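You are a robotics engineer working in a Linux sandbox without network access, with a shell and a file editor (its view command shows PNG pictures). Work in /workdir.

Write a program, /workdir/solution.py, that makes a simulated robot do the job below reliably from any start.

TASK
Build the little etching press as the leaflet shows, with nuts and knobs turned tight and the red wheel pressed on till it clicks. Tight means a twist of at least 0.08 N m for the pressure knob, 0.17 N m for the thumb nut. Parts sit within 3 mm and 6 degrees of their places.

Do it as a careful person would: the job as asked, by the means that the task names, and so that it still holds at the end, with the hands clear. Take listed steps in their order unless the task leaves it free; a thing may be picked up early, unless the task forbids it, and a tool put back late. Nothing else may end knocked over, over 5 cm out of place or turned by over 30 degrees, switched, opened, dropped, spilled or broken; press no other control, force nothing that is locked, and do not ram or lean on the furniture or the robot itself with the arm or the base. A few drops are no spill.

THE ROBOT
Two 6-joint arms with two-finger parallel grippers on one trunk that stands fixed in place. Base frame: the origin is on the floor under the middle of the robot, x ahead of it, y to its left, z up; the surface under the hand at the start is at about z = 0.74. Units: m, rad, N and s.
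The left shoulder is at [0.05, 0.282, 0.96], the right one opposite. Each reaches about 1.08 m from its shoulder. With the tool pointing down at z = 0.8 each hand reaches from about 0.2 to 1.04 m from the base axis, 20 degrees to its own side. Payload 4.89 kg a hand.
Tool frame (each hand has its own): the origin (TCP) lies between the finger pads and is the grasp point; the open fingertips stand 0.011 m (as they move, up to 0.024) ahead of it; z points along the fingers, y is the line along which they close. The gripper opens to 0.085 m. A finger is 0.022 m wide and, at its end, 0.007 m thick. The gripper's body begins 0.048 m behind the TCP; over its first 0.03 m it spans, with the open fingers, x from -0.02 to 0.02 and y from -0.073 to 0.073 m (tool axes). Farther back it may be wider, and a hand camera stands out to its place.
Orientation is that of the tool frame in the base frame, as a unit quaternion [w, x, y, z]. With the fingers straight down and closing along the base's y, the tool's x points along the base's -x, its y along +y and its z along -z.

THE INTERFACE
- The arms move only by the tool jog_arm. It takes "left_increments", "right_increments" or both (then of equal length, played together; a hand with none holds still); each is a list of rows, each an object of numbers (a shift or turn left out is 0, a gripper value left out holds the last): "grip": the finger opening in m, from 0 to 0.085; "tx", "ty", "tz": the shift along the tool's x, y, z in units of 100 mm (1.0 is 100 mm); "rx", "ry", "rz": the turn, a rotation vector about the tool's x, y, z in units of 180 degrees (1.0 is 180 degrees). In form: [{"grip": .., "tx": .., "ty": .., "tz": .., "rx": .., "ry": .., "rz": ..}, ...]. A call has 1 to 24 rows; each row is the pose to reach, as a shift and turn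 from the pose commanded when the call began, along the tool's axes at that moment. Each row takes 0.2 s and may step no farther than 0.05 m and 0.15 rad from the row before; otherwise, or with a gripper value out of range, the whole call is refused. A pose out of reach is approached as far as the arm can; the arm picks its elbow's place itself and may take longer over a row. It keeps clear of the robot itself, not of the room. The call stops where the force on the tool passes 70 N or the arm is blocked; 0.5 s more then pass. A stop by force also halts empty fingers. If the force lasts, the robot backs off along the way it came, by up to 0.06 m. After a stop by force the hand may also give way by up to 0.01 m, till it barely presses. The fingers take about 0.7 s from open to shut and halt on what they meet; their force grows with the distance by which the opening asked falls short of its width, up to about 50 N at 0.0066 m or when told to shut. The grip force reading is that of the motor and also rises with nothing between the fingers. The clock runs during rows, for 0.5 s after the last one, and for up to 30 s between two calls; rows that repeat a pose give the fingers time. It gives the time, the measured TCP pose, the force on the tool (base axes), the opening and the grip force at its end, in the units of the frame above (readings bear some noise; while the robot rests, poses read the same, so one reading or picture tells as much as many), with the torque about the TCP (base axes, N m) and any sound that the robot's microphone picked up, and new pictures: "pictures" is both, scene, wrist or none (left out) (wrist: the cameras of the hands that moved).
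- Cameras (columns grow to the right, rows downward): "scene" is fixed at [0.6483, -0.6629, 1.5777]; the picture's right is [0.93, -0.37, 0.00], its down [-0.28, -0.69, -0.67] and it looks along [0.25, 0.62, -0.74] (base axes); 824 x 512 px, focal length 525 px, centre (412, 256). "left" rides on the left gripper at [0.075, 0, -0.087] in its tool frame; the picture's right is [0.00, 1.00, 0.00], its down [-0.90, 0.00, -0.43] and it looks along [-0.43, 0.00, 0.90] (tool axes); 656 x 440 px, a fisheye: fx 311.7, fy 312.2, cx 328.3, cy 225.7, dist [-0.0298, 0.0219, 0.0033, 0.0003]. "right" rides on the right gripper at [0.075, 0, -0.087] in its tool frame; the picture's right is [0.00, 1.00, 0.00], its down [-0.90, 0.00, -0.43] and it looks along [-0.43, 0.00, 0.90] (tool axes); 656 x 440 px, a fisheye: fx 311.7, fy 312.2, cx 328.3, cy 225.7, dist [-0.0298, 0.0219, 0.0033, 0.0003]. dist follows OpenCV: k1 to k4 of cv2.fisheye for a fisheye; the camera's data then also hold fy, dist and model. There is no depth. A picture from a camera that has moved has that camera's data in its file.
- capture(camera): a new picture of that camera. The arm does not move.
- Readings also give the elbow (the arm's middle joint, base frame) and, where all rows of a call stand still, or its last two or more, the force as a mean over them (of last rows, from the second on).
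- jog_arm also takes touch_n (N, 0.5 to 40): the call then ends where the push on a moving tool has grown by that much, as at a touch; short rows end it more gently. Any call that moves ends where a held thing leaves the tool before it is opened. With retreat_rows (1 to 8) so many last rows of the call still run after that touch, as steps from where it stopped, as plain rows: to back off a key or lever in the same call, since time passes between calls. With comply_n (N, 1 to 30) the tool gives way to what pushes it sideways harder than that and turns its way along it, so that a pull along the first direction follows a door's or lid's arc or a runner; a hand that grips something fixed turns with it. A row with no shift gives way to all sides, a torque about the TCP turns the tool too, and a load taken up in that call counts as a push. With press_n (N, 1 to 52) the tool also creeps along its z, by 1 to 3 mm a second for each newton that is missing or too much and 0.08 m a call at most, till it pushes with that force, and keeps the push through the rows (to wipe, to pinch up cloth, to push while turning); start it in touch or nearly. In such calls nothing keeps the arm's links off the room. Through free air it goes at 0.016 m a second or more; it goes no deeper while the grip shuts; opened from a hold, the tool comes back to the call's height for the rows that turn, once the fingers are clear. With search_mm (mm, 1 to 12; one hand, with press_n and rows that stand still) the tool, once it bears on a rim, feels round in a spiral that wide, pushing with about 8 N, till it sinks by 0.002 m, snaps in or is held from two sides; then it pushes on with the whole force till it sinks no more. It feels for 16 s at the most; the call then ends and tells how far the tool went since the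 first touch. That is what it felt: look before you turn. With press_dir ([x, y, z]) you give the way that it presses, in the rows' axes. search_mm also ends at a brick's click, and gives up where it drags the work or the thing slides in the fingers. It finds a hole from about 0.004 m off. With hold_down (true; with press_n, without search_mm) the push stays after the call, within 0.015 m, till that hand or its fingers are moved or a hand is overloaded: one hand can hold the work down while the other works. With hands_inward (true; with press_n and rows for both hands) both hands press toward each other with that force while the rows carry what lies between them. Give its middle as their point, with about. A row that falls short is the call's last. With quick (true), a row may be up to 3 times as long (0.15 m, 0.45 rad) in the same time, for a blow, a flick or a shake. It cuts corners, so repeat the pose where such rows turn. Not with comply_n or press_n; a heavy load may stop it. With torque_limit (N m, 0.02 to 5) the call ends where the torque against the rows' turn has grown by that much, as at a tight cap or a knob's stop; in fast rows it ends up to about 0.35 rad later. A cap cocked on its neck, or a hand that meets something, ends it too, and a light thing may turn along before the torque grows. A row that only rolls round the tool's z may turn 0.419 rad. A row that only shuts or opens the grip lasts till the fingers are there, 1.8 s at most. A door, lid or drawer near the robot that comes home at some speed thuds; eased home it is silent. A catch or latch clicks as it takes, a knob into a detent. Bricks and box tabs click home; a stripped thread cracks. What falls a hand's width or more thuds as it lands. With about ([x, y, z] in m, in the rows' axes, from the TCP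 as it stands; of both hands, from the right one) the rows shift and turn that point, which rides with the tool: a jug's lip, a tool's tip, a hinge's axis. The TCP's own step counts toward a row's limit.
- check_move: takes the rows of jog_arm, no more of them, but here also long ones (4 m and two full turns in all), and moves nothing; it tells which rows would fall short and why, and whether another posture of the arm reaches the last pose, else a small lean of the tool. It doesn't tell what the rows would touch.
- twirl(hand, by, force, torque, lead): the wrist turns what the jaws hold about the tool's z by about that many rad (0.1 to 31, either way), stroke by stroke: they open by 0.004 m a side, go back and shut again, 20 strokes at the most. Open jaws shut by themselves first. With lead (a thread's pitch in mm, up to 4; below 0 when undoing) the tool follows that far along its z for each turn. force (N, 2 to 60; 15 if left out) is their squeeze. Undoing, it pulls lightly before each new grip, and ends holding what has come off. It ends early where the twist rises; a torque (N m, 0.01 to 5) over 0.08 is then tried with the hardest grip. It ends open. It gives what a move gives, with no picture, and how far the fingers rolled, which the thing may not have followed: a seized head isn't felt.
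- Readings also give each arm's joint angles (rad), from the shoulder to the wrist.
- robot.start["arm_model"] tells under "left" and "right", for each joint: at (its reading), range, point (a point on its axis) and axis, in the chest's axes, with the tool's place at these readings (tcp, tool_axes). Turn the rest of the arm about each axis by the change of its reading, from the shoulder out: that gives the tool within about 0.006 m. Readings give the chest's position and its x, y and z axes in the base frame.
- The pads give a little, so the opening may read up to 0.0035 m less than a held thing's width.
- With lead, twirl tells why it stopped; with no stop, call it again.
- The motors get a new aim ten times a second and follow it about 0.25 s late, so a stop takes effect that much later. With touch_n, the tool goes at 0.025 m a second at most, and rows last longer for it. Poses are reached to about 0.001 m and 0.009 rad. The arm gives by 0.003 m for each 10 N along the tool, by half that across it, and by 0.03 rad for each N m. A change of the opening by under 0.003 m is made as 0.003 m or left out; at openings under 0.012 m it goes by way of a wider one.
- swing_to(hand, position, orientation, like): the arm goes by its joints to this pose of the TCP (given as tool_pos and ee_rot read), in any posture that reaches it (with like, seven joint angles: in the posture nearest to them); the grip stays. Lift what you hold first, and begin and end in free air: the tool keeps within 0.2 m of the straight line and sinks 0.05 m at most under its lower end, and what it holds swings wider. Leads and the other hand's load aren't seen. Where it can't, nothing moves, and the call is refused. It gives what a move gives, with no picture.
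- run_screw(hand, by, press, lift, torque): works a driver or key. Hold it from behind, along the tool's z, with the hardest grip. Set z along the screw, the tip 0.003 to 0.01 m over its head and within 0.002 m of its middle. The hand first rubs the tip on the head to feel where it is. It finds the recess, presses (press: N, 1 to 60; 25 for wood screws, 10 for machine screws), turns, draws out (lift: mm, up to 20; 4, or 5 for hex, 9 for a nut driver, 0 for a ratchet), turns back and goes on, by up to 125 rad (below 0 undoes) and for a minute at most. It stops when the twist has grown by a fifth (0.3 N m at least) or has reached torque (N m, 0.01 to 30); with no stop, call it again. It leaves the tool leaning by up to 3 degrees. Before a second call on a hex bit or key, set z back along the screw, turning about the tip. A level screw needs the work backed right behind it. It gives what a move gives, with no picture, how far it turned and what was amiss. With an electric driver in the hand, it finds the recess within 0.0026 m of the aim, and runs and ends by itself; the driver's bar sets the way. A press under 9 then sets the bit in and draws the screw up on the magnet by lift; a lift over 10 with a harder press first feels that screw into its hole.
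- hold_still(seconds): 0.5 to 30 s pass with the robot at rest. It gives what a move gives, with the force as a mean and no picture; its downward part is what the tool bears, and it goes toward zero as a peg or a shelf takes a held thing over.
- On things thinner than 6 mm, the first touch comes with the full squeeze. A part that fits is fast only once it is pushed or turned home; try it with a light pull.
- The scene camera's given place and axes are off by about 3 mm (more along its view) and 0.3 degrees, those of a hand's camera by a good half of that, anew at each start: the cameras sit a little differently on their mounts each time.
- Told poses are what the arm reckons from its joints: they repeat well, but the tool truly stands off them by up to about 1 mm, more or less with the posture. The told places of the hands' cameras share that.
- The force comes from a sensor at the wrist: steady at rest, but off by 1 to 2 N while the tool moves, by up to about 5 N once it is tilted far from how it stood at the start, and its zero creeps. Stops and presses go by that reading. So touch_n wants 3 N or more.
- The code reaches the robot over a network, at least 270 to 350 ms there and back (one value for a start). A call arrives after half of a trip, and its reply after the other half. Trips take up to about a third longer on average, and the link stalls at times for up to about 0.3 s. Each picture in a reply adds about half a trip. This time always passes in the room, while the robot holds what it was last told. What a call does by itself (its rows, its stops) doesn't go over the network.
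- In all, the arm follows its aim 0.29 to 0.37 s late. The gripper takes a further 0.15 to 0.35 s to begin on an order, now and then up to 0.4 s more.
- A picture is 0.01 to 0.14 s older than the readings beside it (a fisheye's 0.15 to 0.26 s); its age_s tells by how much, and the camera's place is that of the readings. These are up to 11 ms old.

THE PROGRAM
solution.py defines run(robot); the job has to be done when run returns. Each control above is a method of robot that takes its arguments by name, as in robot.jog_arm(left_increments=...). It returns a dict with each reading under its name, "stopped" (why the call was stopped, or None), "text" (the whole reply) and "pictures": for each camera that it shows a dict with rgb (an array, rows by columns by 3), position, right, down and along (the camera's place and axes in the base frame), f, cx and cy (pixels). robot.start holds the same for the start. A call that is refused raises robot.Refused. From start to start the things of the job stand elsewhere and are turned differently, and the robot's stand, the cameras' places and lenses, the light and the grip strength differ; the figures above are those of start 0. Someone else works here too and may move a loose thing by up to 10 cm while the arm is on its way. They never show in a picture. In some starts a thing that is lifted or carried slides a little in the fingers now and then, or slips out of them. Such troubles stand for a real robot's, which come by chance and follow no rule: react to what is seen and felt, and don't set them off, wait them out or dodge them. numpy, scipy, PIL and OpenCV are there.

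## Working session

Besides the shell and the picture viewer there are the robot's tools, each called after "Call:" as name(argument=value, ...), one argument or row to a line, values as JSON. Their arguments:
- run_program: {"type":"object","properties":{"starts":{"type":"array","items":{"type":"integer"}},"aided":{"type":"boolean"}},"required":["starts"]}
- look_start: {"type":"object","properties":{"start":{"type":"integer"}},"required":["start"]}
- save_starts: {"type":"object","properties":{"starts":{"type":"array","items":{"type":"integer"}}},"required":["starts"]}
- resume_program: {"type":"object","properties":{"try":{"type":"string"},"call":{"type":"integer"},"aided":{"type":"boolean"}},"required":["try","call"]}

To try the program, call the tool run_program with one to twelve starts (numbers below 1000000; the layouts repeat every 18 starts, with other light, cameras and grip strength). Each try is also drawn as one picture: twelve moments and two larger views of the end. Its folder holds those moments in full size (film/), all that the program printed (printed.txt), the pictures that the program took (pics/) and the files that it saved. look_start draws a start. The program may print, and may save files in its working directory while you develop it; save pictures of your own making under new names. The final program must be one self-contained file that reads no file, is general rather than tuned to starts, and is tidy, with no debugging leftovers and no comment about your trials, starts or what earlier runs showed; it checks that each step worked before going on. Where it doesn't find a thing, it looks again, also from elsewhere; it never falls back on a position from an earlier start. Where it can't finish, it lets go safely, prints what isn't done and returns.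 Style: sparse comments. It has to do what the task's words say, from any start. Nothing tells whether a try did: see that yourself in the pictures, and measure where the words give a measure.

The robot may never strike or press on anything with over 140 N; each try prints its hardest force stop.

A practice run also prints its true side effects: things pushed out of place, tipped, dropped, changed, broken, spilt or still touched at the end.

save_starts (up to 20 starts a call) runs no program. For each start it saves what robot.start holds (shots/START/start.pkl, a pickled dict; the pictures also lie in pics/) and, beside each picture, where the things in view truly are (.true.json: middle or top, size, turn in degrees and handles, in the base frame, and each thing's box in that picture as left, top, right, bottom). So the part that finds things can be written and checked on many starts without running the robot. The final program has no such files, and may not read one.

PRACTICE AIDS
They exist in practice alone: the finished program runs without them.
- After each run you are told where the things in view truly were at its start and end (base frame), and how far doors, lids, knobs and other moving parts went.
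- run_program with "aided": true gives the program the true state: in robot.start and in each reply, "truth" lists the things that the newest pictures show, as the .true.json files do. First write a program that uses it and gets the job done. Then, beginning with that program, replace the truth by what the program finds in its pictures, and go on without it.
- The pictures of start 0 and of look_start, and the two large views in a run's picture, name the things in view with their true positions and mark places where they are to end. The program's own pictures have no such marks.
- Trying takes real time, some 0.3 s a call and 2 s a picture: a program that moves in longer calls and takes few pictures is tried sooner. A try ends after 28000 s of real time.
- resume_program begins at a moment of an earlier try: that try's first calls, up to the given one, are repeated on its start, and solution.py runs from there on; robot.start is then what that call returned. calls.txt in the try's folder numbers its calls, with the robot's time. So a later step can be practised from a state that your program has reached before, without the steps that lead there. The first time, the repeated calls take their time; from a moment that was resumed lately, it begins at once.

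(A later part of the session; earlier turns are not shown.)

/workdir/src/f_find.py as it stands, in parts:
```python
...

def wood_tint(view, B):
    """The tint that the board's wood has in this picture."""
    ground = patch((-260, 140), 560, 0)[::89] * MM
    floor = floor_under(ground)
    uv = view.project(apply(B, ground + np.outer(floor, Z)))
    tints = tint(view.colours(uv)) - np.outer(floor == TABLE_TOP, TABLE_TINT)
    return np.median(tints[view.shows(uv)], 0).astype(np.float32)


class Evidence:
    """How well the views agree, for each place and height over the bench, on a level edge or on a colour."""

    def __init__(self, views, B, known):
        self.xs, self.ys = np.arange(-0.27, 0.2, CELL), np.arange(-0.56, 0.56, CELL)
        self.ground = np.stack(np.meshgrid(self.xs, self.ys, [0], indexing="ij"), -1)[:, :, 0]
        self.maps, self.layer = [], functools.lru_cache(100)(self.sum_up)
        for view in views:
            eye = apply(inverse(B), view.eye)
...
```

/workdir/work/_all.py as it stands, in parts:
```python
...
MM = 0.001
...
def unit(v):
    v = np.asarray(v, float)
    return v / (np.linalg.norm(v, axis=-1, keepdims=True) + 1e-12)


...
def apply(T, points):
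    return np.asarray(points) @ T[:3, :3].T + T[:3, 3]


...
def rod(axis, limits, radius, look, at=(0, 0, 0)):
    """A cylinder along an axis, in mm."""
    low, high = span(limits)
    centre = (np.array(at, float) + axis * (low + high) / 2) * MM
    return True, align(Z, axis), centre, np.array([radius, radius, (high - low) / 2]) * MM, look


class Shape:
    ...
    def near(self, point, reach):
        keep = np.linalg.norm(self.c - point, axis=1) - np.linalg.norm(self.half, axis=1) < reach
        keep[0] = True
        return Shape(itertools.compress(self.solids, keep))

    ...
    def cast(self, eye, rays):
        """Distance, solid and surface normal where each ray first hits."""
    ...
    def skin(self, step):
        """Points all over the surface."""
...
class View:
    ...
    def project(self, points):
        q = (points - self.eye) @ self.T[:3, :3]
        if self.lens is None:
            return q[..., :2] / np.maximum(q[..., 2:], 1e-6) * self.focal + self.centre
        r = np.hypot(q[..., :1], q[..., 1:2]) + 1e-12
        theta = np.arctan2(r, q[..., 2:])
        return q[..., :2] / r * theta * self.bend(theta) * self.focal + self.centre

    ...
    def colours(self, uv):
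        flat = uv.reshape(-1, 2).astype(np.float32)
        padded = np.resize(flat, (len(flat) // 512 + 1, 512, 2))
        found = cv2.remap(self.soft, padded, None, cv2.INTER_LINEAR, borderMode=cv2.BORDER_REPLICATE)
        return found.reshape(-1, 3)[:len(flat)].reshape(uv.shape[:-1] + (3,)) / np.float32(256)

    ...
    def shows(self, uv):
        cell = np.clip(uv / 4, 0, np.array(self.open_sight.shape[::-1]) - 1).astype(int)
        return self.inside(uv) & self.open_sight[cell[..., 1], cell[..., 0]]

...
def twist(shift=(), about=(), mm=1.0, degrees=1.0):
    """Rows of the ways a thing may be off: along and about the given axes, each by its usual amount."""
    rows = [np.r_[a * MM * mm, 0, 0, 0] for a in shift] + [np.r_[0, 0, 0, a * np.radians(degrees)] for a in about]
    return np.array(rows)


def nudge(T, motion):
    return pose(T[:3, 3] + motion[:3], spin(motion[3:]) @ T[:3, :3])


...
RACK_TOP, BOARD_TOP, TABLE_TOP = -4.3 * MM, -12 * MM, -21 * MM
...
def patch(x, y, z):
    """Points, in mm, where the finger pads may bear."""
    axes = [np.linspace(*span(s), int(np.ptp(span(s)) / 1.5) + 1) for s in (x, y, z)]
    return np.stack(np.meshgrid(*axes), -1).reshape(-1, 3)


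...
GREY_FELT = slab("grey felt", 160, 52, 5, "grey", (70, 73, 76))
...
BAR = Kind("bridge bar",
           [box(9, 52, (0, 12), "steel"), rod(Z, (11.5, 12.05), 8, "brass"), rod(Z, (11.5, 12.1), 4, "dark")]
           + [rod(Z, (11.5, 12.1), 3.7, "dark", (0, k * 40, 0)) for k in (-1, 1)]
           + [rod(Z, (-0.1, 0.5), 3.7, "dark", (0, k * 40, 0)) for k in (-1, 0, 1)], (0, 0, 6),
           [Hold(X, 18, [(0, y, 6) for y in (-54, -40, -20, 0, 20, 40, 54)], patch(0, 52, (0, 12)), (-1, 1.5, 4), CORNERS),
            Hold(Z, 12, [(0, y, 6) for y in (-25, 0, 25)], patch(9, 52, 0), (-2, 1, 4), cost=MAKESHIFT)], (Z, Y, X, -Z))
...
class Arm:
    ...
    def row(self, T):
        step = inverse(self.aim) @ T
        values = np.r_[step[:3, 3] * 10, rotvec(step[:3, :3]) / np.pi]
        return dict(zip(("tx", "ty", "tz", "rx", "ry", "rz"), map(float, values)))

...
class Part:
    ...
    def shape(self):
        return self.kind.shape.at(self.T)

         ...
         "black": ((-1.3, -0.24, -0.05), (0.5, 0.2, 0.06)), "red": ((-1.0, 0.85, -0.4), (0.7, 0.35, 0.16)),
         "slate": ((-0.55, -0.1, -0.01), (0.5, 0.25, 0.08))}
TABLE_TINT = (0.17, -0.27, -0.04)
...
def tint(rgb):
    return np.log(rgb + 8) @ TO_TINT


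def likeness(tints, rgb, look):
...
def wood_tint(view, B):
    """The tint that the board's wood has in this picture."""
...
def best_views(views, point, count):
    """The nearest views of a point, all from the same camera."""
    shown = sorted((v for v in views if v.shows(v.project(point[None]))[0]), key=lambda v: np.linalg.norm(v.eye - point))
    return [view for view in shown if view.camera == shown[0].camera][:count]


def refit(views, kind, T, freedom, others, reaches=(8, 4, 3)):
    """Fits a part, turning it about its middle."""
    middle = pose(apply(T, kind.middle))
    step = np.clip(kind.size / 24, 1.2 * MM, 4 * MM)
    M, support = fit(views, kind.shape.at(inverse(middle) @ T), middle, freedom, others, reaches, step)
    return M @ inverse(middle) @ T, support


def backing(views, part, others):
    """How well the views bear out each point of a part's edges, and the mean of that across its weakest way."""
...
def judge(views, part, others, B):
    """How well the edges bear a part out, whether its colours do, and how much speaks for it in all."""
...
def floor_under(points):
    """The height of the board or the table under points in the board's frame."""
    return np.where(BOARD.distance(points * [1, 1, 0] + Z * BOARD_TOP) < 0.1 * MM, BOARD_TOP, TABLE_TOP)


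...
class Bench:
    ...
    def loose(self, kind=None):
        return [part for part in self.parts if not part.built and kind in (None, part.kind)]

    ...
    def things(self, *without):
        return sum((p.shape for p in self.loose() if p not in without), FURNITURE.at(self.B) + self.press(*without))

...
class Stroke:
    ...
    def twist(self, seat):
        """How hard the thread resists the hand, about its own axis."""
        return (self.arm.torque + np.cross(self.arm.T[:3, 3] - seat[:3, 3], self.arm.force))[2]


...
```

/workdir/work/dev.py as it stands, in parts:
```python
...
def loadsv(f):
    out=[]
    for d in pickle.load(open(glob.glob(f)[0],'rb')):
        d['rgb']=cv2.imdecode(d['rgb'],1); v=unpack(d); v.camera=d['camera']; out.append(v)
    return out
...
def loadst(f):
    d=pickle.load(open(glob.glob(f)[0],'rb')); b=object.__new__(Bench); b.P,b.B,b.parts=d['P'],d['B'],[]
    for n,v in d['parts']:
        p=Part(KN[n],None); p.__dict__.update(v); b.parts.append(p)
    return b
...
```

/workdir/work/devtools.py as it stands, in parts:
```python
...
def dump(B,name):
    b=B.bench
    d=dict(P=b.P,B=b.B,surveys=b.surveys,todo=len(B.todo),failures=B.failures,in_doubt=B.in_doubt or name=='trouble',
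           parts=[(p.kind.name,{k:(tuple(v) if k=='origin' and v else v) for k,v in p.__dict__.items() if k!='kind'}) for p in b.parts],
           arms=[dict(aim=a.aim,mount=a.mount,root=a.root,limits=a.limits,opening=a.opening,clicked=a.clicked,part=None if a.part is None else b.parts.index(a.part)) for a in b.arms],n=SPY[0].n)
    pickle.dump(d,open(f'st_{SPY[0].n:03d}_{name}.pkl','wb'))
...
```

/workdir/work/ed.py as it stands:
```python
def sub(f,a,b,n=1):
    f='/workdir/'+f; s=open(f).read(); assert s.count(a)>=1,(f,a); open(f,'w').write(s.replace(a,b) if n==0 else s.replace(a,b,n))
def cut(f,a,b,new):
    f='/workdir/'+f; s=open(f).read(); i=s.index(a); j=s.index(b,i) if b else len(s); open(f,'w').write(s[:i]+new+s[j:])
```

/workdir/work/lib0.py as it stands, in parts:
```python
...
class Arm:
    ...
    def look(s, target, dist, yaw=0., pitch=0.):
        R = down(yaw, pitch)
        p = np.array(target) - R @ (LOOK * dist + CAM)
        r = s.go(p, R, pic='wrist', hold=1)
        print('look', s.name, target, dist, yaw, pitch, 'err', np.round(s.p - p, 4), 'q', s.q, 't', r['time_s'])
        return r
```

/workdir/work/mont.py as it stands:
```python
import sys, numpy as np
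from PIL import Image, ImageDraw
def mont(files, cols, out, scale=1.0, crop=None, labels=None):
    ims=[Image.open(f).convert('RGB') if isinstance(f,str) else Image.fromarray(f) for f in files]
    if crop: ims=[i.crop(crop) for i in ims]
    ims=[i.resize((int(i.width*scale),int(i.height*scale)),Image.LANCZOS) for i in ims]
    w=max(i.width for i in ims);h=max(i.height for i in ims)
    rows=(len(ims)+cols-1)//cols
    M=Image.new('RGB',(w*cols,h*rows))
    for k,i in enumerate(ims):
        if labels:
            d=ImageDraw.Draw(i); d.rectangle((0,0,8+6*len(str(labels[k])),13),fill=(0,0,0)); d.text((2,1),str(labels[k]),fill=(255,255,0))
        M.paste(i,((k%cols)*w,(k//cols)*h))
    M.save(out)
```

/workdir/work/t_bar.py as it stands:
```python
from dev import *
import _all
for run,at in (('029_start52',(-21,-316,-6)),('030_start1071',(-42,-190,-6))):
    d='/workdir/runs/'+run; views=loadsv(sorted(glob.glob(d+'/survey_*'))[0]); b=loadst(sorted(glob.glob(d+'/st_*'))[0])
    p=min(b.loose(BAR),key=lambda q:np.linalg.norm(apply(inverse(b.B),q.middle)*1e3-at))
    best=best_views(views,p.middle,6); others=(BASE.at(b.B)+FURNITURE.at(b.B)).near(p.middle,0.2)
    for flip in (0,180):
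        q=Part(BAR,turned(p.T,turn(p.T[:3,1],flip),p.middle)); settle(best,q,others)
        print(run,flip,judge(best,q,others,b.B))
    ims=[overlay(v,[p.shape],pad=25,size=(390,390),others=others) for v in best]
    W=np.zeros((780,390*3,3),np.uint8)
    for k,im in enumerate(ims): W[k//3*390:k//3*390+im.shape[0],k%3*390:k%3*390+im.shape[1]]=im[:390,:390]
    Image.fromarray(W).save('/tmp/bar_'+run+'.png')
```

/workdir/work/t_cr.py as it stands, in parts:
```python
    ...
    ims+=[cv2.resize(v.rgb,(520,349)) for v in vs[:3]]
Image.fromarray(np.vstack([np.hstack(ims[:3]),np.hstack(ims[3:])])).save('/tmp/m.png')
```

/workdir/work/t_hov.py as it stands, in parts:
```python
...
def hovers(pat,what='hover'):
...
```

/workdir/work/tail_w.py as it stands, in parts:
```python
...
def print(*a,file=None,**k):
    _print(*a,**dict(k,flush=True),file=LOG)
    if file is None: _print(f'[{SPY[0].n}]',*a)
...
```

View /tmp/bar_030_start1071.png

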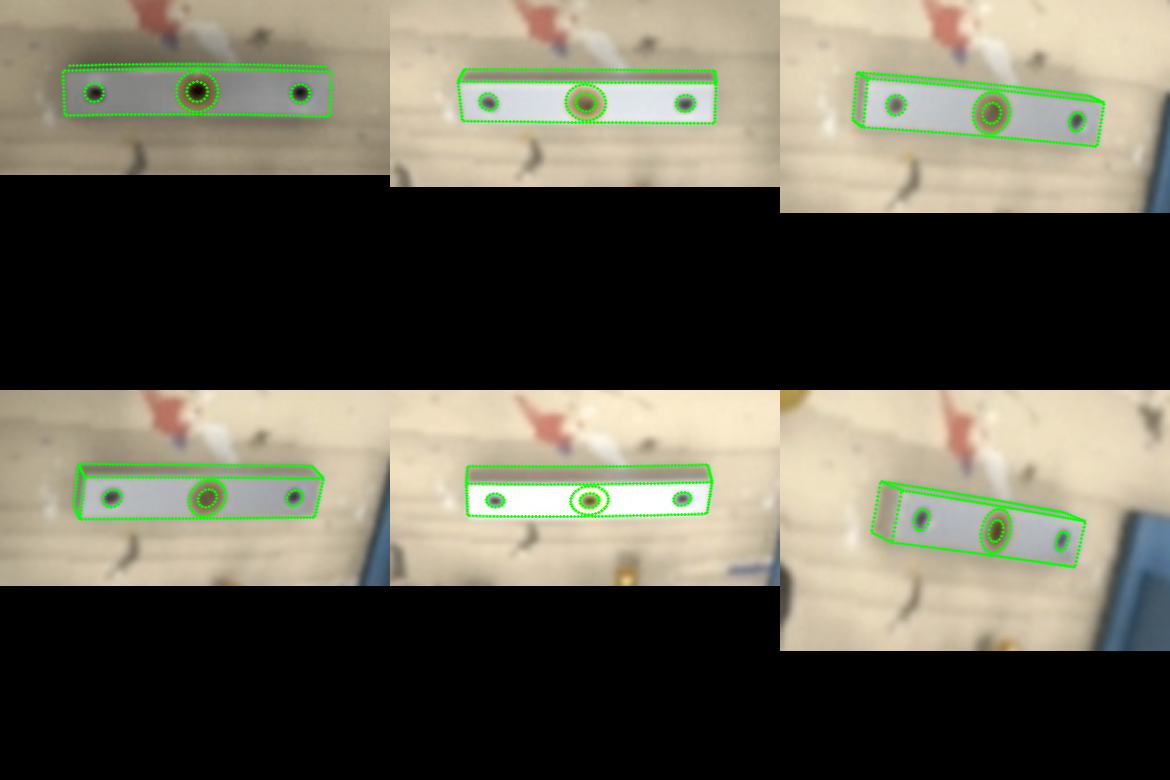

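View /tmp/bar_029_start52.png

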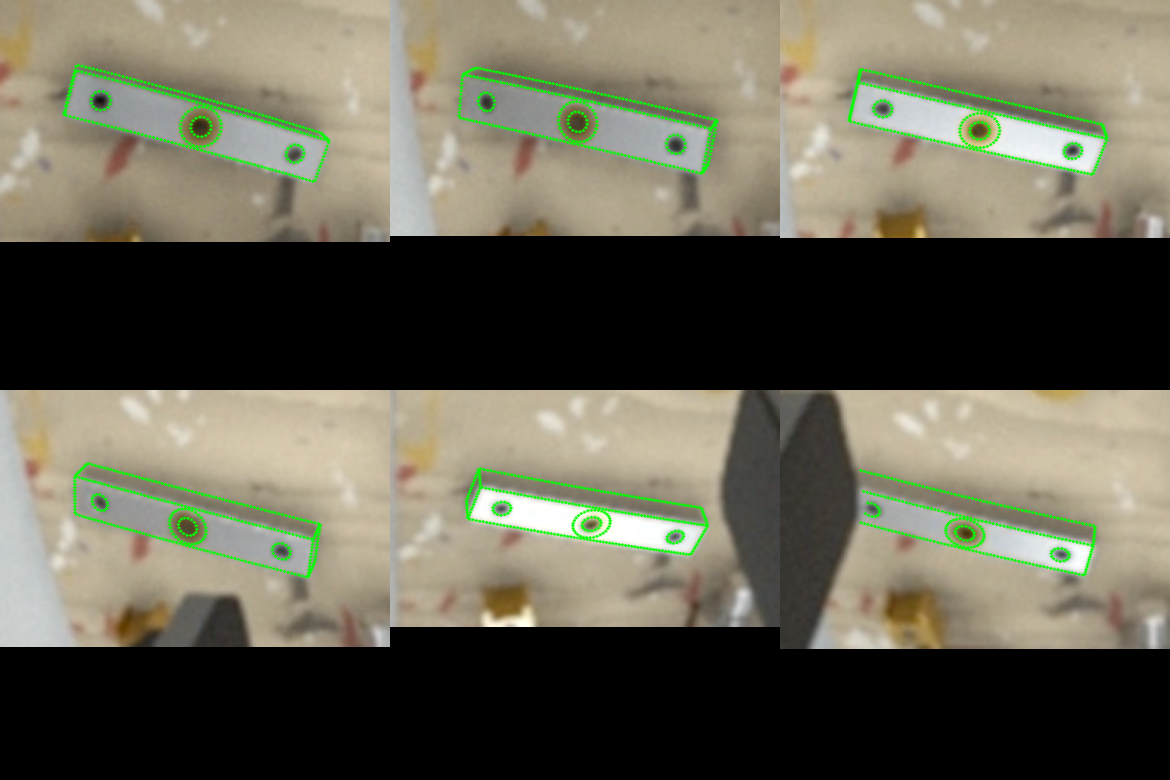

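```bash
cd /workdir/work; export OMP_NUM_THREADS=1 OPENBLAS_NUM_THREADS=1; cat > t_ring.py <<'EOF'
from dev import *
import _all
D=[]
for d in sorted(glob.glob('/workdir/runs/0[23][049]_*')):
    if not glob.glob(d+'/survey_*') or not glob.glob(d+'/st_*'): continue
    views=loadsv(sorted(glob.glob(d+'/survey_*'))[0]); b=loadst(sorted(glob.glob(d+'/st_*'))[0])
    for p in b.loose(BAR):
        best=best_views(views,p.middle,6); shape=p.shape; row=[]
        points = apply(p.T, p.kind.skin[::len(p.kind.skin) // 500 + 1]) * 0.85 + p.middle * 0.15
        for sh in (0,20):
            S=[]
            for view in best:
                rays=unit(points-view.eye); depth,solid,_=shape.cast(view.eye,rays); hit=view.eye+rays*depth[:,None]
                ok=(depth<8)&(shape.look[solid]=='brass'); uv=view.project(hit[ok]+p.T[:3,1]*sh*MM); uv=uv[view.shows(uv)]
                if len(uv): rgb=view.colours(uv); S.append(np.c_[tint(rgb)-wood_tint(view,b.B),rgb])
            row.append(np.vstack(S))
        D.append((d[-12:],*row))
pickle.dump(D,open('/tmp/ring.pkl','wb'))
A=np.vstack([r[1] for r in D]); B=np.vstack([r[2] for r in D])
for M in (A,B): print(np.percentile(M[:,:3],(5,25,50,75,95),axis=0).T)
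for n,a,s in D: print(n,len(a),np.median(a[:,:3],0),np.median(s[:,:3],0),round(float(likeness(a[:,:3],a[:,3:],'brass').mean()),2))
EOF
python3 t_ring.py; cat /tmp/b.txt | tail -7
```

```text
[[-0.71 -0.44 -0.26 -0.07  0.26]
 [-0.08  0.08  0.22  0.35  0.51]
 [-0.01  0.03  0.06  0.09  0.14]]
[[-0.19  0.02  0.14  0.26  0.48]
 [-0.32 -0.3  -0.29 -0.26 -0.21]
 [-0.06 -0.05 -0.05 -0.04 -0.03]]
s/020_start0 229 [-0.29  0.3   0.08] [ 0.16 -0.28 -0.05] 0.43
s/020_start0 232 [-0.26  0.22  0.06] [ 0.14 -0.29 -0.05] 0.33
/020_start21 233 [-0.27  0.24  0.05] [ 0.01 -0.28 -0.05] 0.32
/020_start21 231 [-0.17  0.18  0.04] [ 0.2  -0.29 -0.05] 0.25
/024_start37 231 [-0.38  0.25  0.06] [ 0.03 -0.3  -0.05] 0.33
/024_start37 242 [-0.28  0.17  0.04] [ 0.05 -0.29 -0.05] 0.25
/024_start38 234 [-0.16  0.16  0.05] [ 0.28 -0.28 -0.05] 0.26
/024_start38 239 [-0.18  0.23  0.06] [ 0.18 -0.26 -0.04] 0.32
/024_start39 232 [-0.19  0.18  0.06] [ 0.2  -0.3  -0.05] 0.27
/024_start39 232 [-0.33  0.24  0.05] [-0.06 -0.28 -0.05] 0.32
/024_start40 232 [-0.15  0.23  0.07] [ 0.29 -0.3  -0.05] 0.36
/024_start40 232 [-0.22  0.26  0.07] [ 0.22 -0.29 -0.05] 0.37
/024_start41 216 [-0.11  0.14  0.04] [ 0.24 -0.28 -0.05] 0.18
/024_start41 210 [-0.13  0.15  0.01] [ 0.16 -0.23 -0.04] 0.16
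/024_start42 229 [-0.16  0.12  0.03] [ 0.2  -0.29 -0.05] 0.18
/024_start42 245 [-0.33  0.2   0.04] [ 0.11 -0.29 -0.05] 0.26
/024_start43 239 [-0.17  0.24  0.08] [ 0.22 -0.3  -0.05] 0.39
/024_start43 231 [0.06 0.1  0.05] [ 0.37 -0.3  -0.04] 0.19
/024_start44 225 [-0.26  0.22  0.05] [ 0.08 -0.29 -0.05] 0.33
/024_start44 225 [-0.06  0.14  0.06] [ 0.32 -0.3  -0.05] 0.28
/024_start45 232 [-0.3   0.18  0.04] [ 0.08 -0.29 -0.05] 0.22
/024_start45 236 [-0.4   0.29  0.07] [ 0.02 -0.28 -0.05] 0.34
29_start1007 237 [-0.25  0.24  0.05] [ 0.07 -0.27 -0.05] 0.31
29_start1007 238 [-0.1   0.16  0.06] [ 0.25 -0.3  -0.05] 0.26
29_start1036 240 [-0.39  0.3   0.07] [ 0.02 -0.27 -0.05] 0.42
29_start1036 226 [-0.32  0.33  0.09] [ 0.15 -0.27 -0.05] 0.46
29_start1048 233 [-0.23  0.28  0.08] [ 0.27 -0.29 -0.05] 0.4
29_start1048 232 [-0.24  0.28  0.07] [ 0.31 -0.29 -0.05] 0.39
29_start1052 222 [-0.32  0.22  0.06] [ 0.19 -0.29 -0.05] 0.32
29_start1052 225 [-0.27  0.2   0.04] [ 0.06 -0.28 -0.05] 0.25
29_start1056 224 [-0.35  0.24  0.08] [ 0.08 -0.26 -0.04] 0.4
29_start1056 226 [-0.35  0.28  0.07] [ 0.11 -0.23 -0.05] 0.37
29_start1075 232 [-0.16  0.22  0.07] [ 0.26 -0.3  -0.05] 0.34
29_start1075 243 [-0.34  0.2   0.04] [ 0.11 -0.29 -0.05] 0.26
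/029_start47 243 [-0.28  0.21  0.05] [ 0.07 -0.29 -0.05] 0.26
/029_start47 231 [-0.4   0.2   0.05] [ 0.07 -0.28 -0.05] 0.28
/029_start50 229 [-0.32  0.26  0.07] [ 0.06 -0.29 -0.05] 0.39
/029_start50 234 [-0.34  0.26  0.07] [ 0.09 -0.29 -0.05] 0.35
/029_start51 245 [-0.19  0.25  0.07] [ 0.15 -0.3  -0.05] 0.37
/029_start51 229 [-0.3   0.28  0.07] [ 0.1  -0.28 -0.05] 0.38
/029_start52 232 [-0.04  0.19  0.08] [ 0.34 -0.28 -0.05] 0.32
/029_start52 222 [-0.23  0.12  0.02] [ 0.02 -0.26 -0.05] 0.2
30_start1050 232 [-0.2   0.17  0.04] [ 0.19 -0.3  -0.05] 0.26
30_start1050 245 [-0.36  0.25  0.06] [ 0.08 -0.29 -0.05] 0.35
30_start1051 241 [-0.2   0.22  0.07] [ 0.19 -0.3  -0.05] 0.31
30_start1051 233 [0.05 0.1  0.07] [ 0.35 -0.28 -0.03] 0.26
30_start1071 230 [-0.3   0.12  0.03] [ 0.05 -0.28 -0.04] 0.17
30_start1071 235 [-0.36  0.23  0.06] [ 0.03 -0.25 -0.05] 0.26
/030_start36 231 [-0.29  0.28  0.07] [ 0.19 -0.28 -0.04] 0.39
/030_start36 233 [-0.27  0.2   0.06] [ 0.14 -0.29 -0.05] 0.31
/030_start46 238 [-0.37  0.26  0.06] [ 0.05 -0.3  -0.05] 0.38
/030_start46 229 [-0.34  0.31  0.08] [ 0.18 -0.28 -0.05] 0.45
/030_start48 223 [-0.3   0.23  0.07] [ 0.1  -0.29 -0.05] 0.33
/030_start48 236 [-0.39  0.26  0.07] [ 0.05 -0.27 -0.04] 0.34
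/030_start49 244 [-0.32  0.29  0.07] [ 0.1  -0.29 -0.05] 0.42
/030_start49 233 [-0.12  0.19  0.06] [ 0.25 -0.3  -0.04] 0.32
/030_start53 234 [-0.31  0.24  0.06] [ 0.06 -0.27 -0.05] 0.34
/030_start53 236 [-0.09  0.17  0.06] [ 0.28 -0.29 -0.05] 0.25
/030_start55 232 [-0.37  0.29  0.07] [ 0.08 -0.29 -0.05] 0.4
/030_start55 243 [-0.27  0.25  0.06] [ 0.14 -0.29 -0.05] 0.31
/030_start57 229 [-0.29  0.18  0.05] [ 0.14 -0.29 -0.05] 0.25
/030_start57 231 [-0.36  0.24  0.05] [-0.05 -0.27 -0.05] 0.31
029_start51 18 65s 
029_start52 18 67s ge bar e0.55 d0 a180 s0>3 at[ -21. -316.   -6.]; roller e0.29 d0 a0 s0>0; roller e0.29 d0 a0 s0>0
030_start1050 18 68s 
030_start1051 18 67s 
030_start1071 18 59s ge bar e0.53 d0 a180 s0>3 at[ -42. -190.   -6.]
030_start36 17 63s m felt e0.70 d0 a0 s0>0; mb nut e0.57 d3 a8 s0>0 at[-214.  -14.  -12.]; e knob e0.61 d98 a99 s0>2 at[-154. -289.   18.]
030_start46 18 70s 
```

```bash
cd /workdir/work; export OMP_NUM_THREADS=1 OPENBLAS_NUM_THREADS=1; cat ed.py; python3 - <<'EOF'
from ed import *
sub('src/f_find.py','''"slate": ((-0.55, -0.1, -0.01), (0.5, 0.25, 0.08))}''','''"slate": ((-0.55, -0.1, -0.01), (0.5, 0.25, 0.08)), "bush": ((-0.25, 0.25, 0.06), (0.6, 0.22, 0.07))}''')
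sub('src/c_parts.py','''rod(Z, (11.5, 12.05), 8, "brass")''','''rod(Z, (11.5, 12.05), 8, "bush")''')
EOF
python3 t_bar.py
cat > t_grey.py <<'EOF'
from dev import *
import _all
for d in sorted(glob.glob('/workdir/runs/0[23][049]_*')):
    if not glob.glob(d+'/survey_*') or not glob.glob(d+'/st_*'): continue
    views=loadsv(sorted(glob.glob(d+'/survey_*'))[0]); b=loadst(sorted(glob.glob(d+'/st_*'))[0])
    out=[]
    for p in b.loose(GREY_FELT):
        best=best_views(views,p.middle,6); others=b.things(p).near(p.middle,0.2)
        pts=apply(p.T,patch(20,70,(5,5))[::20]*MM); S=[]
        for v in best:
            uv=v.project(pts); uv=uv[v.shows(uv)]; rgb=v.colours(uv); S.append(np.c_[tint(rgb)-wood_tint(v,b.B),rgb])
        S=np.vstack(S); e,c,t=judge(best,p,others,b.B)
        print(d[-12:],np.median(S,0),round(float(likeness(S[:,:3],S[:,3:],'grey').mean()),2),round(e,2),c,round(t))
EOF
python3 t_grey.py
```

```text
def sub(f,a,b,n=1):
    f='/workdir/'+f; s=open(f).read(); assert s.count(a)>=1,(f,a); open(f,'w').write(s.replace(a,b) if n==0 else s.replace(a,b,n))
def cut(f,a,b,new):
    f='/workdir/'+f; s=open(f).read(); i=s.index(a); j=s.index(b,i) if b else len(s); open(f,'w').write(s[:i]+new+s[j:])
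029_start52 0 (np.float64(0.5369740133878247), np.True_, np.float64(208.80113093759996))
029_start52 180 (np.float64(0.5563032783338006), np.True_, np.float64(159.27454542358495))
030_start1071 0 (np.float64(0.5181020651193661), np.True_, np.float64(211.4468009421714))
030_start1071 180 (np.float64(0.5267357173049708), np.True_, np.float64(151.80479708948488))
s/020_start0 [ -0.34  -0.29  -0.06 129.69 124.87 125.54] 0.87 0.61 True 273
/020_start21 [ -0.33  -0.3   -0.05 116.96 114.44 114.69] 0.94 0.58 True 264
/024_start37 [ -0.26  -0.3   -0.05  98.03 103.76 108.06] 0.89 0.4 True 145
/024_start38 [ -0.31  -0.31  -0.06 108.1  110.56 120.45] 0.95 0.57 True 254
/024_start39 [ -0.35  -0.31  -0.05 111.   110.09 112.01] 0.96 0.58 True 273
/024_start40 [ -0.31  -0.29  -0.05 117.89 112.08 106.28] 0.94 0.55 True 248
/024_start41 [ -0.25  -0.31  -0.05 108.72 113.01 122.36] 0.89 0.51 True 214
/024_start42 [ -0.32  -0.31  -0.05 106.89 109.   112.97] 0.95 0.54 True 241
/024_start43 [ -0.35  -0.3   -0.05 105.94 107.59 112.2 ] 0.86 0.48 True 188
/024_start44 [ -0.28  -0.28  -0.05 119.3  110.24 101.41] 0.91 0.58 True 261
/024_start45 [ -0.32  -0.3   -0.05 117.05 117.4  116.88] 0.89 0.58 True 255
29_start1007 [ -0.27  -0.28  -0.06 149.28 144.61 144.76] 0.94 0.47 True 198
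29_start1036 [ -0.29  -0.28  -0.05 123.11 115.99 112.95] 0.92 0.58 True 270
29_start1048 [-0.33 -0.31 -0.05 88.68 91.98 96.13] 0.9 0.46 True 177
29_start1052 [ -0.32  -0.3   -0.05 131.68 134.86 140.5 ] 0.92 0.62 True 289
29_start1056 [ -0.23  -0.28  -0.05 128.77 126.26 121.79] 0.82 0.56 True 236
29_start1075 [ -0.31  -0.3   -0.05 121.01 122.25 123.02] 0.89 0.57 True 252
/029_start47 [ -0.24  -0.31  -0.05 116.37 117.97 116.82] 0.89 0.5 True 206
/029_start50 [ -0.32  -0.3   -0.05 112.37 110.35 112.46] 0.9 0.51 True 214
/029_start51 [ -0.29  -0.27  -0.06 151.47 145.79 146.01] 0.89 0.58 True 259
/029_start52 [ -0.24  -0.31  -0.05 109.9  113.52 118.26] 0.9 0.54 True 236
30_start1050 [ -0.34  -0.29  -0.05 130.31 128.49 130.27] 0.94 0.56 True 252
30_start1051 [ -0.32  -0.3   -0.05 122.33 119.7  123.89] 0.85 0.6 True 261
30_start1071 [ -0.35  -0.31  -0.05  99.73 111.36 121.23] 0.9 0.54 True 232
/030_start36 [ -0.29  -0.16  -0.09 170.98 124.47 107.88] 0.25 0.5 False 122
/030_start46 [ -0.32  -0.31  -0.05 118.06 119.52 119.26] 0.94 0.57 True 267
/030_start48 [ -0.23  -0.31  -0.06 152.7  150.97 161.59] 0.88 0.53 True 225
/030_start49 [ -0.32  -0.31  -0.05 103.62 105.78 109.31] 0.91 0.53 True 229
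/030_start53 [ -0.26  -0.28  -0.05 124.02 114.22 106.24] 0.77 0.58 True 243
/030_start55 [ -0.24  -0.31  -0.05 116.24 118.18 128.13] 0.73 0.58 True 231
/030_start57 [-0.33 -0.3  -0.05 98.83 95.62 98.57] 0.93 0.59 True 274
```

```bash
cd /workdir/work; export OMP_NUM_THREADS=1 OPENBLAS_NUM_THREADS=1; cat > t_clip.py <<'EOF'
from dev import *
import _all
for r in ('030_start36','030_start48','029_start51','030_start46'):
    d='/workdir/runs/'+r
    views=loadsv(sorted(glob.glob(d+'/survey_*'))[0]); b=loadst(sorted(glob.glob(d+'/st_*'))[0]); B=b.B
    for v in views[:9:2]+views[10:11]:
        ground = patch((-260, 140), 560, 0)[::89] * MM
        floor = floor_under(ground)
        uv = v.project(apply(B, ground + np.outer(floor, Z))); s=v.shows(uv); rgb=v.colours(uv)[s]; fl=floor[s]
        t = tint(rgb) - np.outer(fl == TABLE_TOP, TABLE_TINT)
        w=rgb.max(1)<250; br=w&(rgb.max(1)>190)
        print(r[-7:],v.camera,len(rgb),'clipped',round(1-w.mean(),2),'board',round((fl==BOARD_TOP).mean(),2),np.median(t,0),np.median(t[w],0),np.median(t[br],0) if br.any() else None,br.sum())
views=loadsv('/workdir/runs/030_start36/survey_020*')
Image.fromarray(np.hstack([views[0].rgb,views[4].rgb])).save('/tmp/m.png')
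EOF
python3 t_clip.py
```

```text
start36 left 1360 clipped 0.71 board 0.57 [5.25 0.57 0.04] [ 4.57  0.74 -0.04] [ 5.11  0.74 -0.02] 102
start36 left 1880 clipped 0.72 board 0.48 [5.2  0.65 0.01] [ 4.77  0.74 -0.04] [ 5.11  0.74 -0.03] 177
start36 left 1555 clipped 0.64 board 0.58 [5.22 0.6  0.01] [ 4.63  0.74 -0.04] [ 5.1   0.74 -0.03] 160
start36 left 847 clipped 0.33 board 0.75 [ 5.12  0.6  -0.01] [ 4.63  0.7  -0.02] [ 5.14  0.6  -0.  ] 215
start36 left 1152 clipped 0.29 board 0.88 [ 5.06  0.73 -0.03] [ 4.8   0.75 -0.03] [ 5.09  0.74 -0.03] 346
start36 right 1388 clipped 0.0 board 0.56 [5.17 0.24 0.05] [5.17 0.24 0.05] [5.21 0.24 0.05] 767
start48 left 1257 clipped 0.63 board 0.53 [5.4  0.27 0.04] [4.91 0.25 0.02] [5.3  0.27 0.02] 186
start48 left 1813 clipped 0.28 board 0.49 [5.34 0.26 0.02] [5.29 0.26 0.02] [5.31 0.26 0.02] 1029
start48 left 1344 clipped 0.33 board 0.57 [5.34 0.25 0.02] [5.18 0.25 0.01] [5.34 0.25 0.02] 478
start48 left 733 clipped 0.28 board 0.71 [5.28 0.27 0.02] [4.83 0.27 0.01] [5.44 0.1  0.01] 229
start48 left 1123 clipped 0.04 board 0.85 [5.23 0.25 0.01] [5.21 0.25 0.01] [5.3  0.25 0.01] 588
start48 right 1529 clipped 0.0 board 0.57 [5.04 0.3  0.02] [5.04 0.3  0.02] [5.15 0.29 0.02] 280
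start51 left 1296 clipped 0.44 board 0.54 [5.35 0.32 0.04] [5.15 0.33 0.03] [5.34 0.33 0.03] 382
start51 left 1851 clipped 0.44 board 0.48 [5.36 0.33 0.04] [5.28 0.34 0.03] [5.32 0.34 0.03] 761
start51 left 1429 clipped 0.51 board 0.56 [5.36 0.29 0.04] [4.89 0.34 0.03] [5.32 0.34 0.03] 296
start51 left 782 clipped 0.2 board 0.73 [5.3  0.32 0.04] [4.95 0.34 0.03] [5.34 0.32 0.04] 297
start51 left 1145 clipped 0.06 board 0.87 [5.17 0.34 0.03] [5.12 0.34 0.03] [5.3  0.34 0.03] 534
start51 right 1419 clipped 0.33 board 0.57 [5.3  0.39 0.04] [5.21 0.4  0.04] [5.27 0.4  0.04] 634
start46 left 1271 clipped 0.0 board 0.54 [5.22 0.3  0.06] [5.22 0.3  0.06] [5.25 0.3  0.06] 902
start46 left 1823 clipped 0.0 board 0.47 [5.13 0.31 0.06] [5.13 0.31 0.06] [5.2  0.31 0.06] 1024
start46 left 1392 clipped 0.0 board 0.57 [5.18 0.3  0.06] [5.18 0.3  0.06] [5.25 0.3  0.06] 836
start46 left 776 clipped 0.0 board 0.72 [5.11 0.3  0.06] [5.11 0.3  0.06] [5.19 0.3  0.06] 293
start46 left 1141 clipped 0.01 board 0.87 [5.04 0.31 0.06] [5.03 0.31 0.06] [5.23 0.32 0.06] 422
start46 right 1434 clipped 0.0 board 0.58 [4.99 0.32 0.05] [4.99 0.32 0.05] None 0
```

View /tmp/m.png

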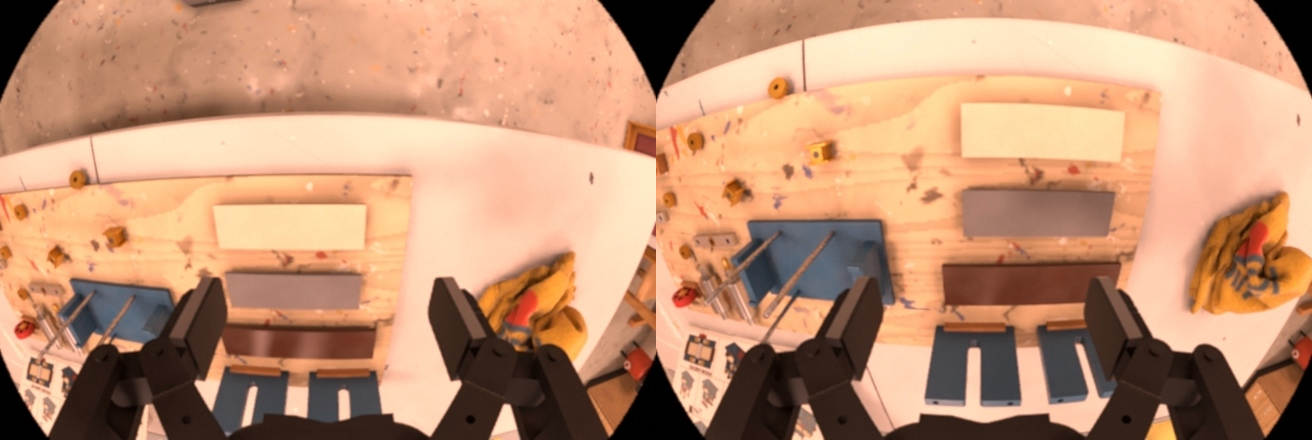

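```bash
cd /workdir/work; export OMP_NUM_THREADS=1 OPENBLAS_NUM_THREADS=1; python3 - <<'EOF'
from ed import *
cut('src/f_find.py','def wood_tint(','class Evidence','''def wood_tint(view, B):
    """The tint that the board's wood has in this picture. Clipped colours tell only the brightness."""
    ground = patch((-260, 140), 560, 0)[::89] * MM
    floor = floor_under(ground)
    uv = view.project(apply(B, ground + np.outer(floor, Z)))
    rgb, shown = view.colours(uv), view.shows(uv)
    tints, whole = tint(rgb) - np.outer(floor == TABLE_TOP, TABLE_TINT), shown & (rgb.max(1) < 250)
    hue = np.median(tints[whole if whole.sum() > 100 else shown, 1:], 0)
    return np.float32([np.median(tints[shown, 0]), *hue])


''')
EOF
python3 t_grey.py | awk '{print $0}' | cut -c1-110 | grep -E 'start(36|48|51|53|55|1056|1007|37)'; cat /tmp/b.txt | tail -5
```

```text
/024_start37 [ -0.26  -0.3   -0.05  98.03 103.76 108.06] 0.89 0.4 True 145
29_start1007 [ -0.27  -0.3   -0.05 149.28 144.61 144.76] 0.95 0.47 True 199
29_start1056 [ -0.23  -0.29  -0.05 128.77 126.26 121.79] 0.82 0.56 True 236
/029_start51 [ -0.29  -0.3   -0.05 151.47 145.79 146.01] 0.93 0.58 True 267
/030_start36 [ -0.29  -0.3   -0.05 170.98 124.47 107.88] 0.88 0.5 True 208
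/030_start48 [ -0.23  -0.31  -0.05 152.7  150.97 161.59] 0.89 0.53 True 226
/030_start53 [ -0.26  -0.28  -0.05 124.02 114.22 106.24] 0.77 0.58 True 243
/030_start55 [ -0.24  -0.31  -0.05 116.24 118.18 128.13] 0.73 0.58 True 231
030_start1071 18 59s ge bar e0.53 d0 a180 s0>3 at[ -42. -190.   -6.]
030_start36 17 63s m felt e0.70 d0 a0 s0>0; mb nut e0.57 d3 a8 s0>0 at[-214.  -14.  -12.]; e knob e0.61 d98 a99 s0>2 at[-154. -289.   18.]
030_start46 18 70s 
030_start48 18 65s m felt e0.77 d61 a0 s0>0 at[-151.  269.   -2.]
030_start49 18 64s  frame e0.63 d2 a0 s0>0 at[104. 335.  47.]
```

```bash
cd /workdir/work; export OMP_NUM_THREADS=1 OPENBLAS_NUM_THREADS=1; cat t_hov.py; grep -n -A14 'plan cream' ../runs/030_start49/log.txt | cut -c1-140 | head -40; grep -A10 'plan cream' ../runs/030_start48/log.txt | cut -c1-140 | tail -24
```

```text
from dev import *
import re,scipy.linalg
def hovers(pat,what='hover'):
    for d in sorted(glob.glob('/workdir/runs/'+pat)):
        fs=sorted(glob.glob(d+f'/v_*_{what}.pkl'))
        if not fs: continue
        B=pickle.load(open(sorted(glob.glob(d+'/st_*'))[-1],'rb'))['B']
        for f in fs:
            v=loadv(f); s=v.shapes[0]
            kind=min(KN.values(),key=lambda k:np.abs(k.shape.half[0]-s.half[0]).sum()*(1 if k is not KNOB else .1)+(k.shape.look[0]!=s.look[0])+0.001*(k.name.endswith('roller') and len(k.shape.solids)!=len(s.solids)))
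            R=s.R[0]@kind.shape.R[0].T; j=-1 if kind is KNOB else 0
            T=pose(s.c[j]-R@kind.shape.c[j],R)
            yield f.split('runs/')[1].replace('_start',':').replace('/v_',':')[:-4].rsplit('_',2)[0],v,Part(kind,T),B
def marks(views,part,others):
    M=pose(part.middle); found=measure(views,part.kind.shape.at(inverse(M)@part.T),M,others,3,1.5*MM)
    if not found: return np.zeros(1),np.ones((1,6))
    place,weight=edge_peaks(*found[:2]); return (weight*np.exp(-place**2/2)).max(1),found[2]
def firm(e,J):
    J=J[:,:2]; return scipy.linalg.eigvalsh((J.T*e)@J,J.T@J+1e-6*np.eye(2))[0]
if __name__=='__main__':
  out=[]
  for tag,v,p,B in hovers(sys.argv[1]):
    others=v.others.near(p.middle,0.25); e,J=marks([v],p,others); row=dict(tag=tag,kind=p.kind.name,side=p.side_up,mean=e.mean(),n=len(e),firm=firm(e,J),T=p.T)
    if p.kind in (BLOCK,BAR,NUT,KNOB,WHEEL):
        middle=apply(inverse(B),p.middle[None]); ground=middle[0]*[1,1,0]+Z*floor_under(middle)[0]; alts=[]
        for T,yaws,*_ in rests_of(p.kind):
            for yaw in np.arange(0,yaws[-1]+1,15 if p.kind.size<0.06 else 6):
                S=B@pose(ground,turn(Z,yaw))@T
                if p.kind is BAR and abs(S[:3,1]@p.T[:3,1])<0.99: continue
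                q=Part(p.kind,refit([v],p.kind,S,twist((X,Y),(Z,),3,6),others,(12,6,3))[0])
                if min(gap(q.T@A,p.T)[1] for A in p.kind.alike)>0.7:
                    e2,J2=marks([v],q,others); alts.append((q.side_up,e2.mean(),len(e2),firm(e2,J2)))
        row['alts']=alts
    out.append(row)
  pickle.dump(out,open(sys.argv[2],'wb'))
77:[99 321s] plan cream felt 3.27 left [8, 8] [  0.   -72.59  23.42] [68, 66]
78-[100 325s] hover cream felt 0.84 [ 0.09 -0.59  0.  ] 0.00
79-[103 331s] closed 51.90 52.00 [ 0.71 -0.19 -0.3 ] [0.6 1.4 0.5]
80-cream felt: the left arm was stopped in row 3 (left hand): the held thing left the tool; the commanded pose is now the measured one
81-[104 332s] trouble
82-[124 386s] found cream felt 0.45 0.73 [-152.8   270.95   -1.76] 0.00
83-[124 386s] found top roller 0.35 0.40 [  70.63 -241.25    4.07] 0.00
84-[124 386s] stock 13 13 ['cream felt', 'top roller']
85-[124 386s] step 5
86:[124 386s] plan cream felt 3.94 left [8, 8] [  0.   -72.76  24.6 ] [68, 66]
87-[126 422s] hover cream felt 0.69 [0.33 0.58 0.  ] 0.19
88-[129 428s] closed 51.90 52.00 [0.32 0.53 0.53] [ 0.8 -0.5  0.7]
89-[132 441s] held 0.73 0.73 [-0.41  0.02  0.33] [-0.05 -0.12 -0.31]
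90-[132 441s] press 0.48 [-0.02 -0.17  0.64] [ 0.08 -0.05 -0.01] [-0.49 -0.64  0.  ]
91-[134 446s] lowered None [-0.15 -0.09 -1.57] [-0.2  0.5  4.5] [-0.16  0.14  0.  ]
92-[137 450s] press 0.48 [-0.05  0.02 -0.01] [ 0.07 -0.03  0.06] [-0.45 -0.63  0.  ]
93-[137 450s] inspect 0.44 [-1.52  3.25  0.  ] 0.61
94-[140 457s] closed 51.90 52.00 [ 0.32 -0.04  0.09] [0.  1.  0.8]
95-[143 460s] lowered None [ 0.17  0.45 -0.2 ] [-1.1  1.   6.8] [-0.09  0.02  0.01]
96-[146 464s] press 0.54 [ 0.26 -0.36  0.18] [ 0.17 -0.07 -0.04] [-0.46 -0.59  0.  ]
97-[146 464s] inspect 0.83 [ 0.04 -0.45  0.  ] 0.24
98-[146 464s] step 6
99-[146 464s] plan top roller 1.57 right [22, 22] [-0.96  0.   17.22] [48, 39]
100-[149 478s] hover top roller 0.43 [ 0.74 -0.71  0.  ] 0.25
[88 291s] plan cream felt 3.18 right [8, 8] [ 0.   72.59 23.42] [68, 66]
[91 307s] hover cream felt 0.35 [-0.03 -0.07  0.  ] 0.34
[94 312s] closed 42.00 52.00 [0.35 0.4  0.06] [-0.3  0.   1. ]
cream felt: the fingers did not take it as they should
[96 316s] trouble
[117 378s] found top roller 0.35 0.36 [  70.09 -242.01    3.96] 0.00
[117 378s] press 0.49 [ 0.15  0.17 -0.43] [-0.06  0.43  0.08] [ 1.64 -0.8   0.  ]
[117 378s] in seat 0.39 False [-1.9   0.17 62.57]
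[117 378s] stock 12 13 ['cream felt', 'top roller']
[137 463s] found top roller 0.35 0.36 [  69.78 -241.33    3.96] 0.00
[137 463s] press 0.48 [-0.96  0.77  0.99] [0.05 0.22 0.14] [ 1.5  -0.76  0.  ]
--
[177 638s] plan cream felt 3.81 right [8, 8] [  0.   -78.39  22.03] [68, 66]
[178 667s] hover cream felt 0.64 [-0.61  0.49  0.  ] 0.06
[181 673s] closed 51.90 52.00 [ 0.28 -0.37 -0.38] [-0.1  0.   1.2]
[183 680s] held 0.63 0.63 [-1.23  0.01  0.53] [-0.05  0.48 -0.29]
[183 680s] press 0.41 [ 0.64 -0.04  0.02] [-0.04  0.08 -0.33] [ 0.58 -0.14  0.  ]
[185 686s] lowered None [ 0.7   0.13 -0.5 ] [-0.7 -0.3  6.6] [ 0.01 -0.05  0.01]
[188 690s] press 0.48 [ 0.41 -0.19 -0.26] [-0.06  0.1  -0.19] [ 0.75 -0.19  0.  ]
[188 690s] inspect 0.75 [ 0.71 -0.72  0.  ] 0.06
[188 690s] step 6
[188 690s] plan top roller 1.01 right [8, 8] [ 2.58  0.   18.39] [48, 39]
[189 696s] hover top roller 0.38 [0.36 0.09 0.  ] 0.76
```

```bash
cd /workdir/work; export OMP_NUM_THREADS=1 OPENBLAS_NUM_THREADS=1; cat > t_ins.py <<'EOF'
from t_hov import *
def search(views,part,seat,play,others):
    found=[]
    for x,y,a in [(0,0,0)]+[s for s in itertools.product((-1,0,1),repeat=3) if sum(s)%2]:
        T=refit(views,part.kind,nudge(seat,np.array([2.5*x,2.5*y,1.6*a])@play),play,others,(6,4,3))[0]
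        e,w=backing(views,Part(part.kind,T),others)
        found.append((e.mean(),w,T))
    return found
play=twist((X,Y),(Z,),2,1.5)
for tag,v,p,B in hovers(sys.argv[1],'inspect'):
    if not p.kind.racked: continue
    t=time.time(); F=search([v],p,p.T,play,v.others.near(p.middle,0.25)); 
    far=[f for f in F if gap(f[2],F[0][2])[0]>1.2*MM or gap(f[2],F[0][2])[1]>0.015]
    b=max(far,key=lambda f:f[0]+f[1]) if far else (0,0,p.T)
    print(tag,p.kind.name[:5],f'{F[0][0]:.2f} {F[0][1]:.2f} | {b[0]:.2f} {b[1]:.2f}',(b[2][:3,3]-p.T[:3,3])[:2]*1e3,f'{np.degrees(gap(b[2],p.T)[1]):.1f}',f'{time.time()-t:.0f}s','<<<' if b[0]+b[1]>F[0][0]+F[0][1]-0.1 else '')
EOF
python3 t_ins.py '0[23][09]_*' > /tmp/ins.txt; wc -l /tmp/ins.txt; grep '<<<' /tmp/ins.txt; awk '{print $2,$3,$4,$6,$7}' /tmp/ins.txt | sort | awk '{n[$1]++; a[$1]+=$2; b[$1]+=$3; c[$1]+=$4; d[$1]+=$5} END {for(k in n) print k,n[k],a[k]/n[k],b[k]/n[k],c[k]/n[k],d[k]/n[k]}'; sort -k4 -n /tmp/ins.txt | head -12; cat /tmp/b.txt | tail -4
```

```text
67 /tmp/ins.txt
029:1007:071 press 0.49 0.49 | 0.50 0.47 [-0.12  2.57] 0.1 1s <<<
029:1036:130 press 0.52 0.50 | 0.54 0.50 [0.07 2.78] 0.1 1s <<<
029:1056:070 press 0.53 0.52 | 0.54 0.45 [0.17 2.69] 0.1 1s <<<
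029:47:105 cream 0.67 0.46 | 0.62 0.41 [0.   2.27] 0.0 0s <<<
029:51:094 press 0.56 0.52 | 0.54 0.54 [-0.37  0.  ] 0.4 1s <<<
029:52:073 press 0.52 0.51 | 0.52 0.46 [0.11 2.97] 0.1 0s <<<
030:1050:119 press 0.49 0.46 | 0.48 0.45 [-0.07  0.  ] 0.1 1s <<<
030:46:074 press 0.53 0.51 | 0.51 0.48 [0.02 2.65] 0.1 1s <<<
030:48:076 press 0.53 0.51 | 0.55 0.51 [0.08 2.47] 0.1 1s <<<
030:53:074 press 0.53 0.51 | 0.51 0.46 [-0.01  3.89] 0.0 1s <<<
030:55:069 press 0.54 0.50 | 0.52 0.44 [0.08 2.42] 0.0 1s <<<
press 23 0.556957 0.525652 0.483043 0.270435
grey 22 0.726364 0.698636 0.615 0.307273
cream 22 0.788636 0.748182 0.665455 0.308636
029:47:105 cream 0.67 0.46 | 0.62 0.41 [0.   2.27] 0.0 0s <<<
030:1050:119 press 0.49 0.46 | 0.48 0.45 [-0.07  0.  ] 0.1 1s <<<
029:1048:071 press 0.52 0.48 | 0.41 0.02 [0.02 4.91] 0.0 0s 
029:1007:071 press 0.49 0.49 | 0.50 0.47 [-0.12  2.57] 0.1 1s <<<
029:1036:130 press 0.52 0.50 | 0.54 0.50 [0.07 2.78] 0.1 1s <<<
030:55:069 press 0.54 0.50 | 0.52 0.44 [0.08 2.42] 0.0 1s <<<
029:52:073 press 0.52 0.51 | 0.52 0.46 [0.11 2.97] 0.1 0s <<<
030:1050:081 press 0.56 0.51 | 0.45 0.03 [ 0.15 -4.83] 0.1 0s 
030:46:074 press 0.53 0.51 | 0.51 0.48 [0.02 2.65] 0.1 1s <<<
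030:48:076 press 0.53 0.51 | 0.55 0.51 [0.08 2.47] 0.1 1s <<<
030:53:074 press 0.53 0.51 | 0.51 0.46 [-0.01  3.89] 0.0 1s <<<
029:1056:070 press 0.53 0.52 | 0.54 0.45 [0.17 2.69] 0.1 1s <<<
030_start48 18 65s m felt e0.77 d61 a0 s0>0 at[-151.  269.   -2.]
030_start49 18 64s  frame e0.63 d2 a0 s0>0 at[104. 335.  47.]
030_start53 18 55s 
030_start55 18 54s 
```

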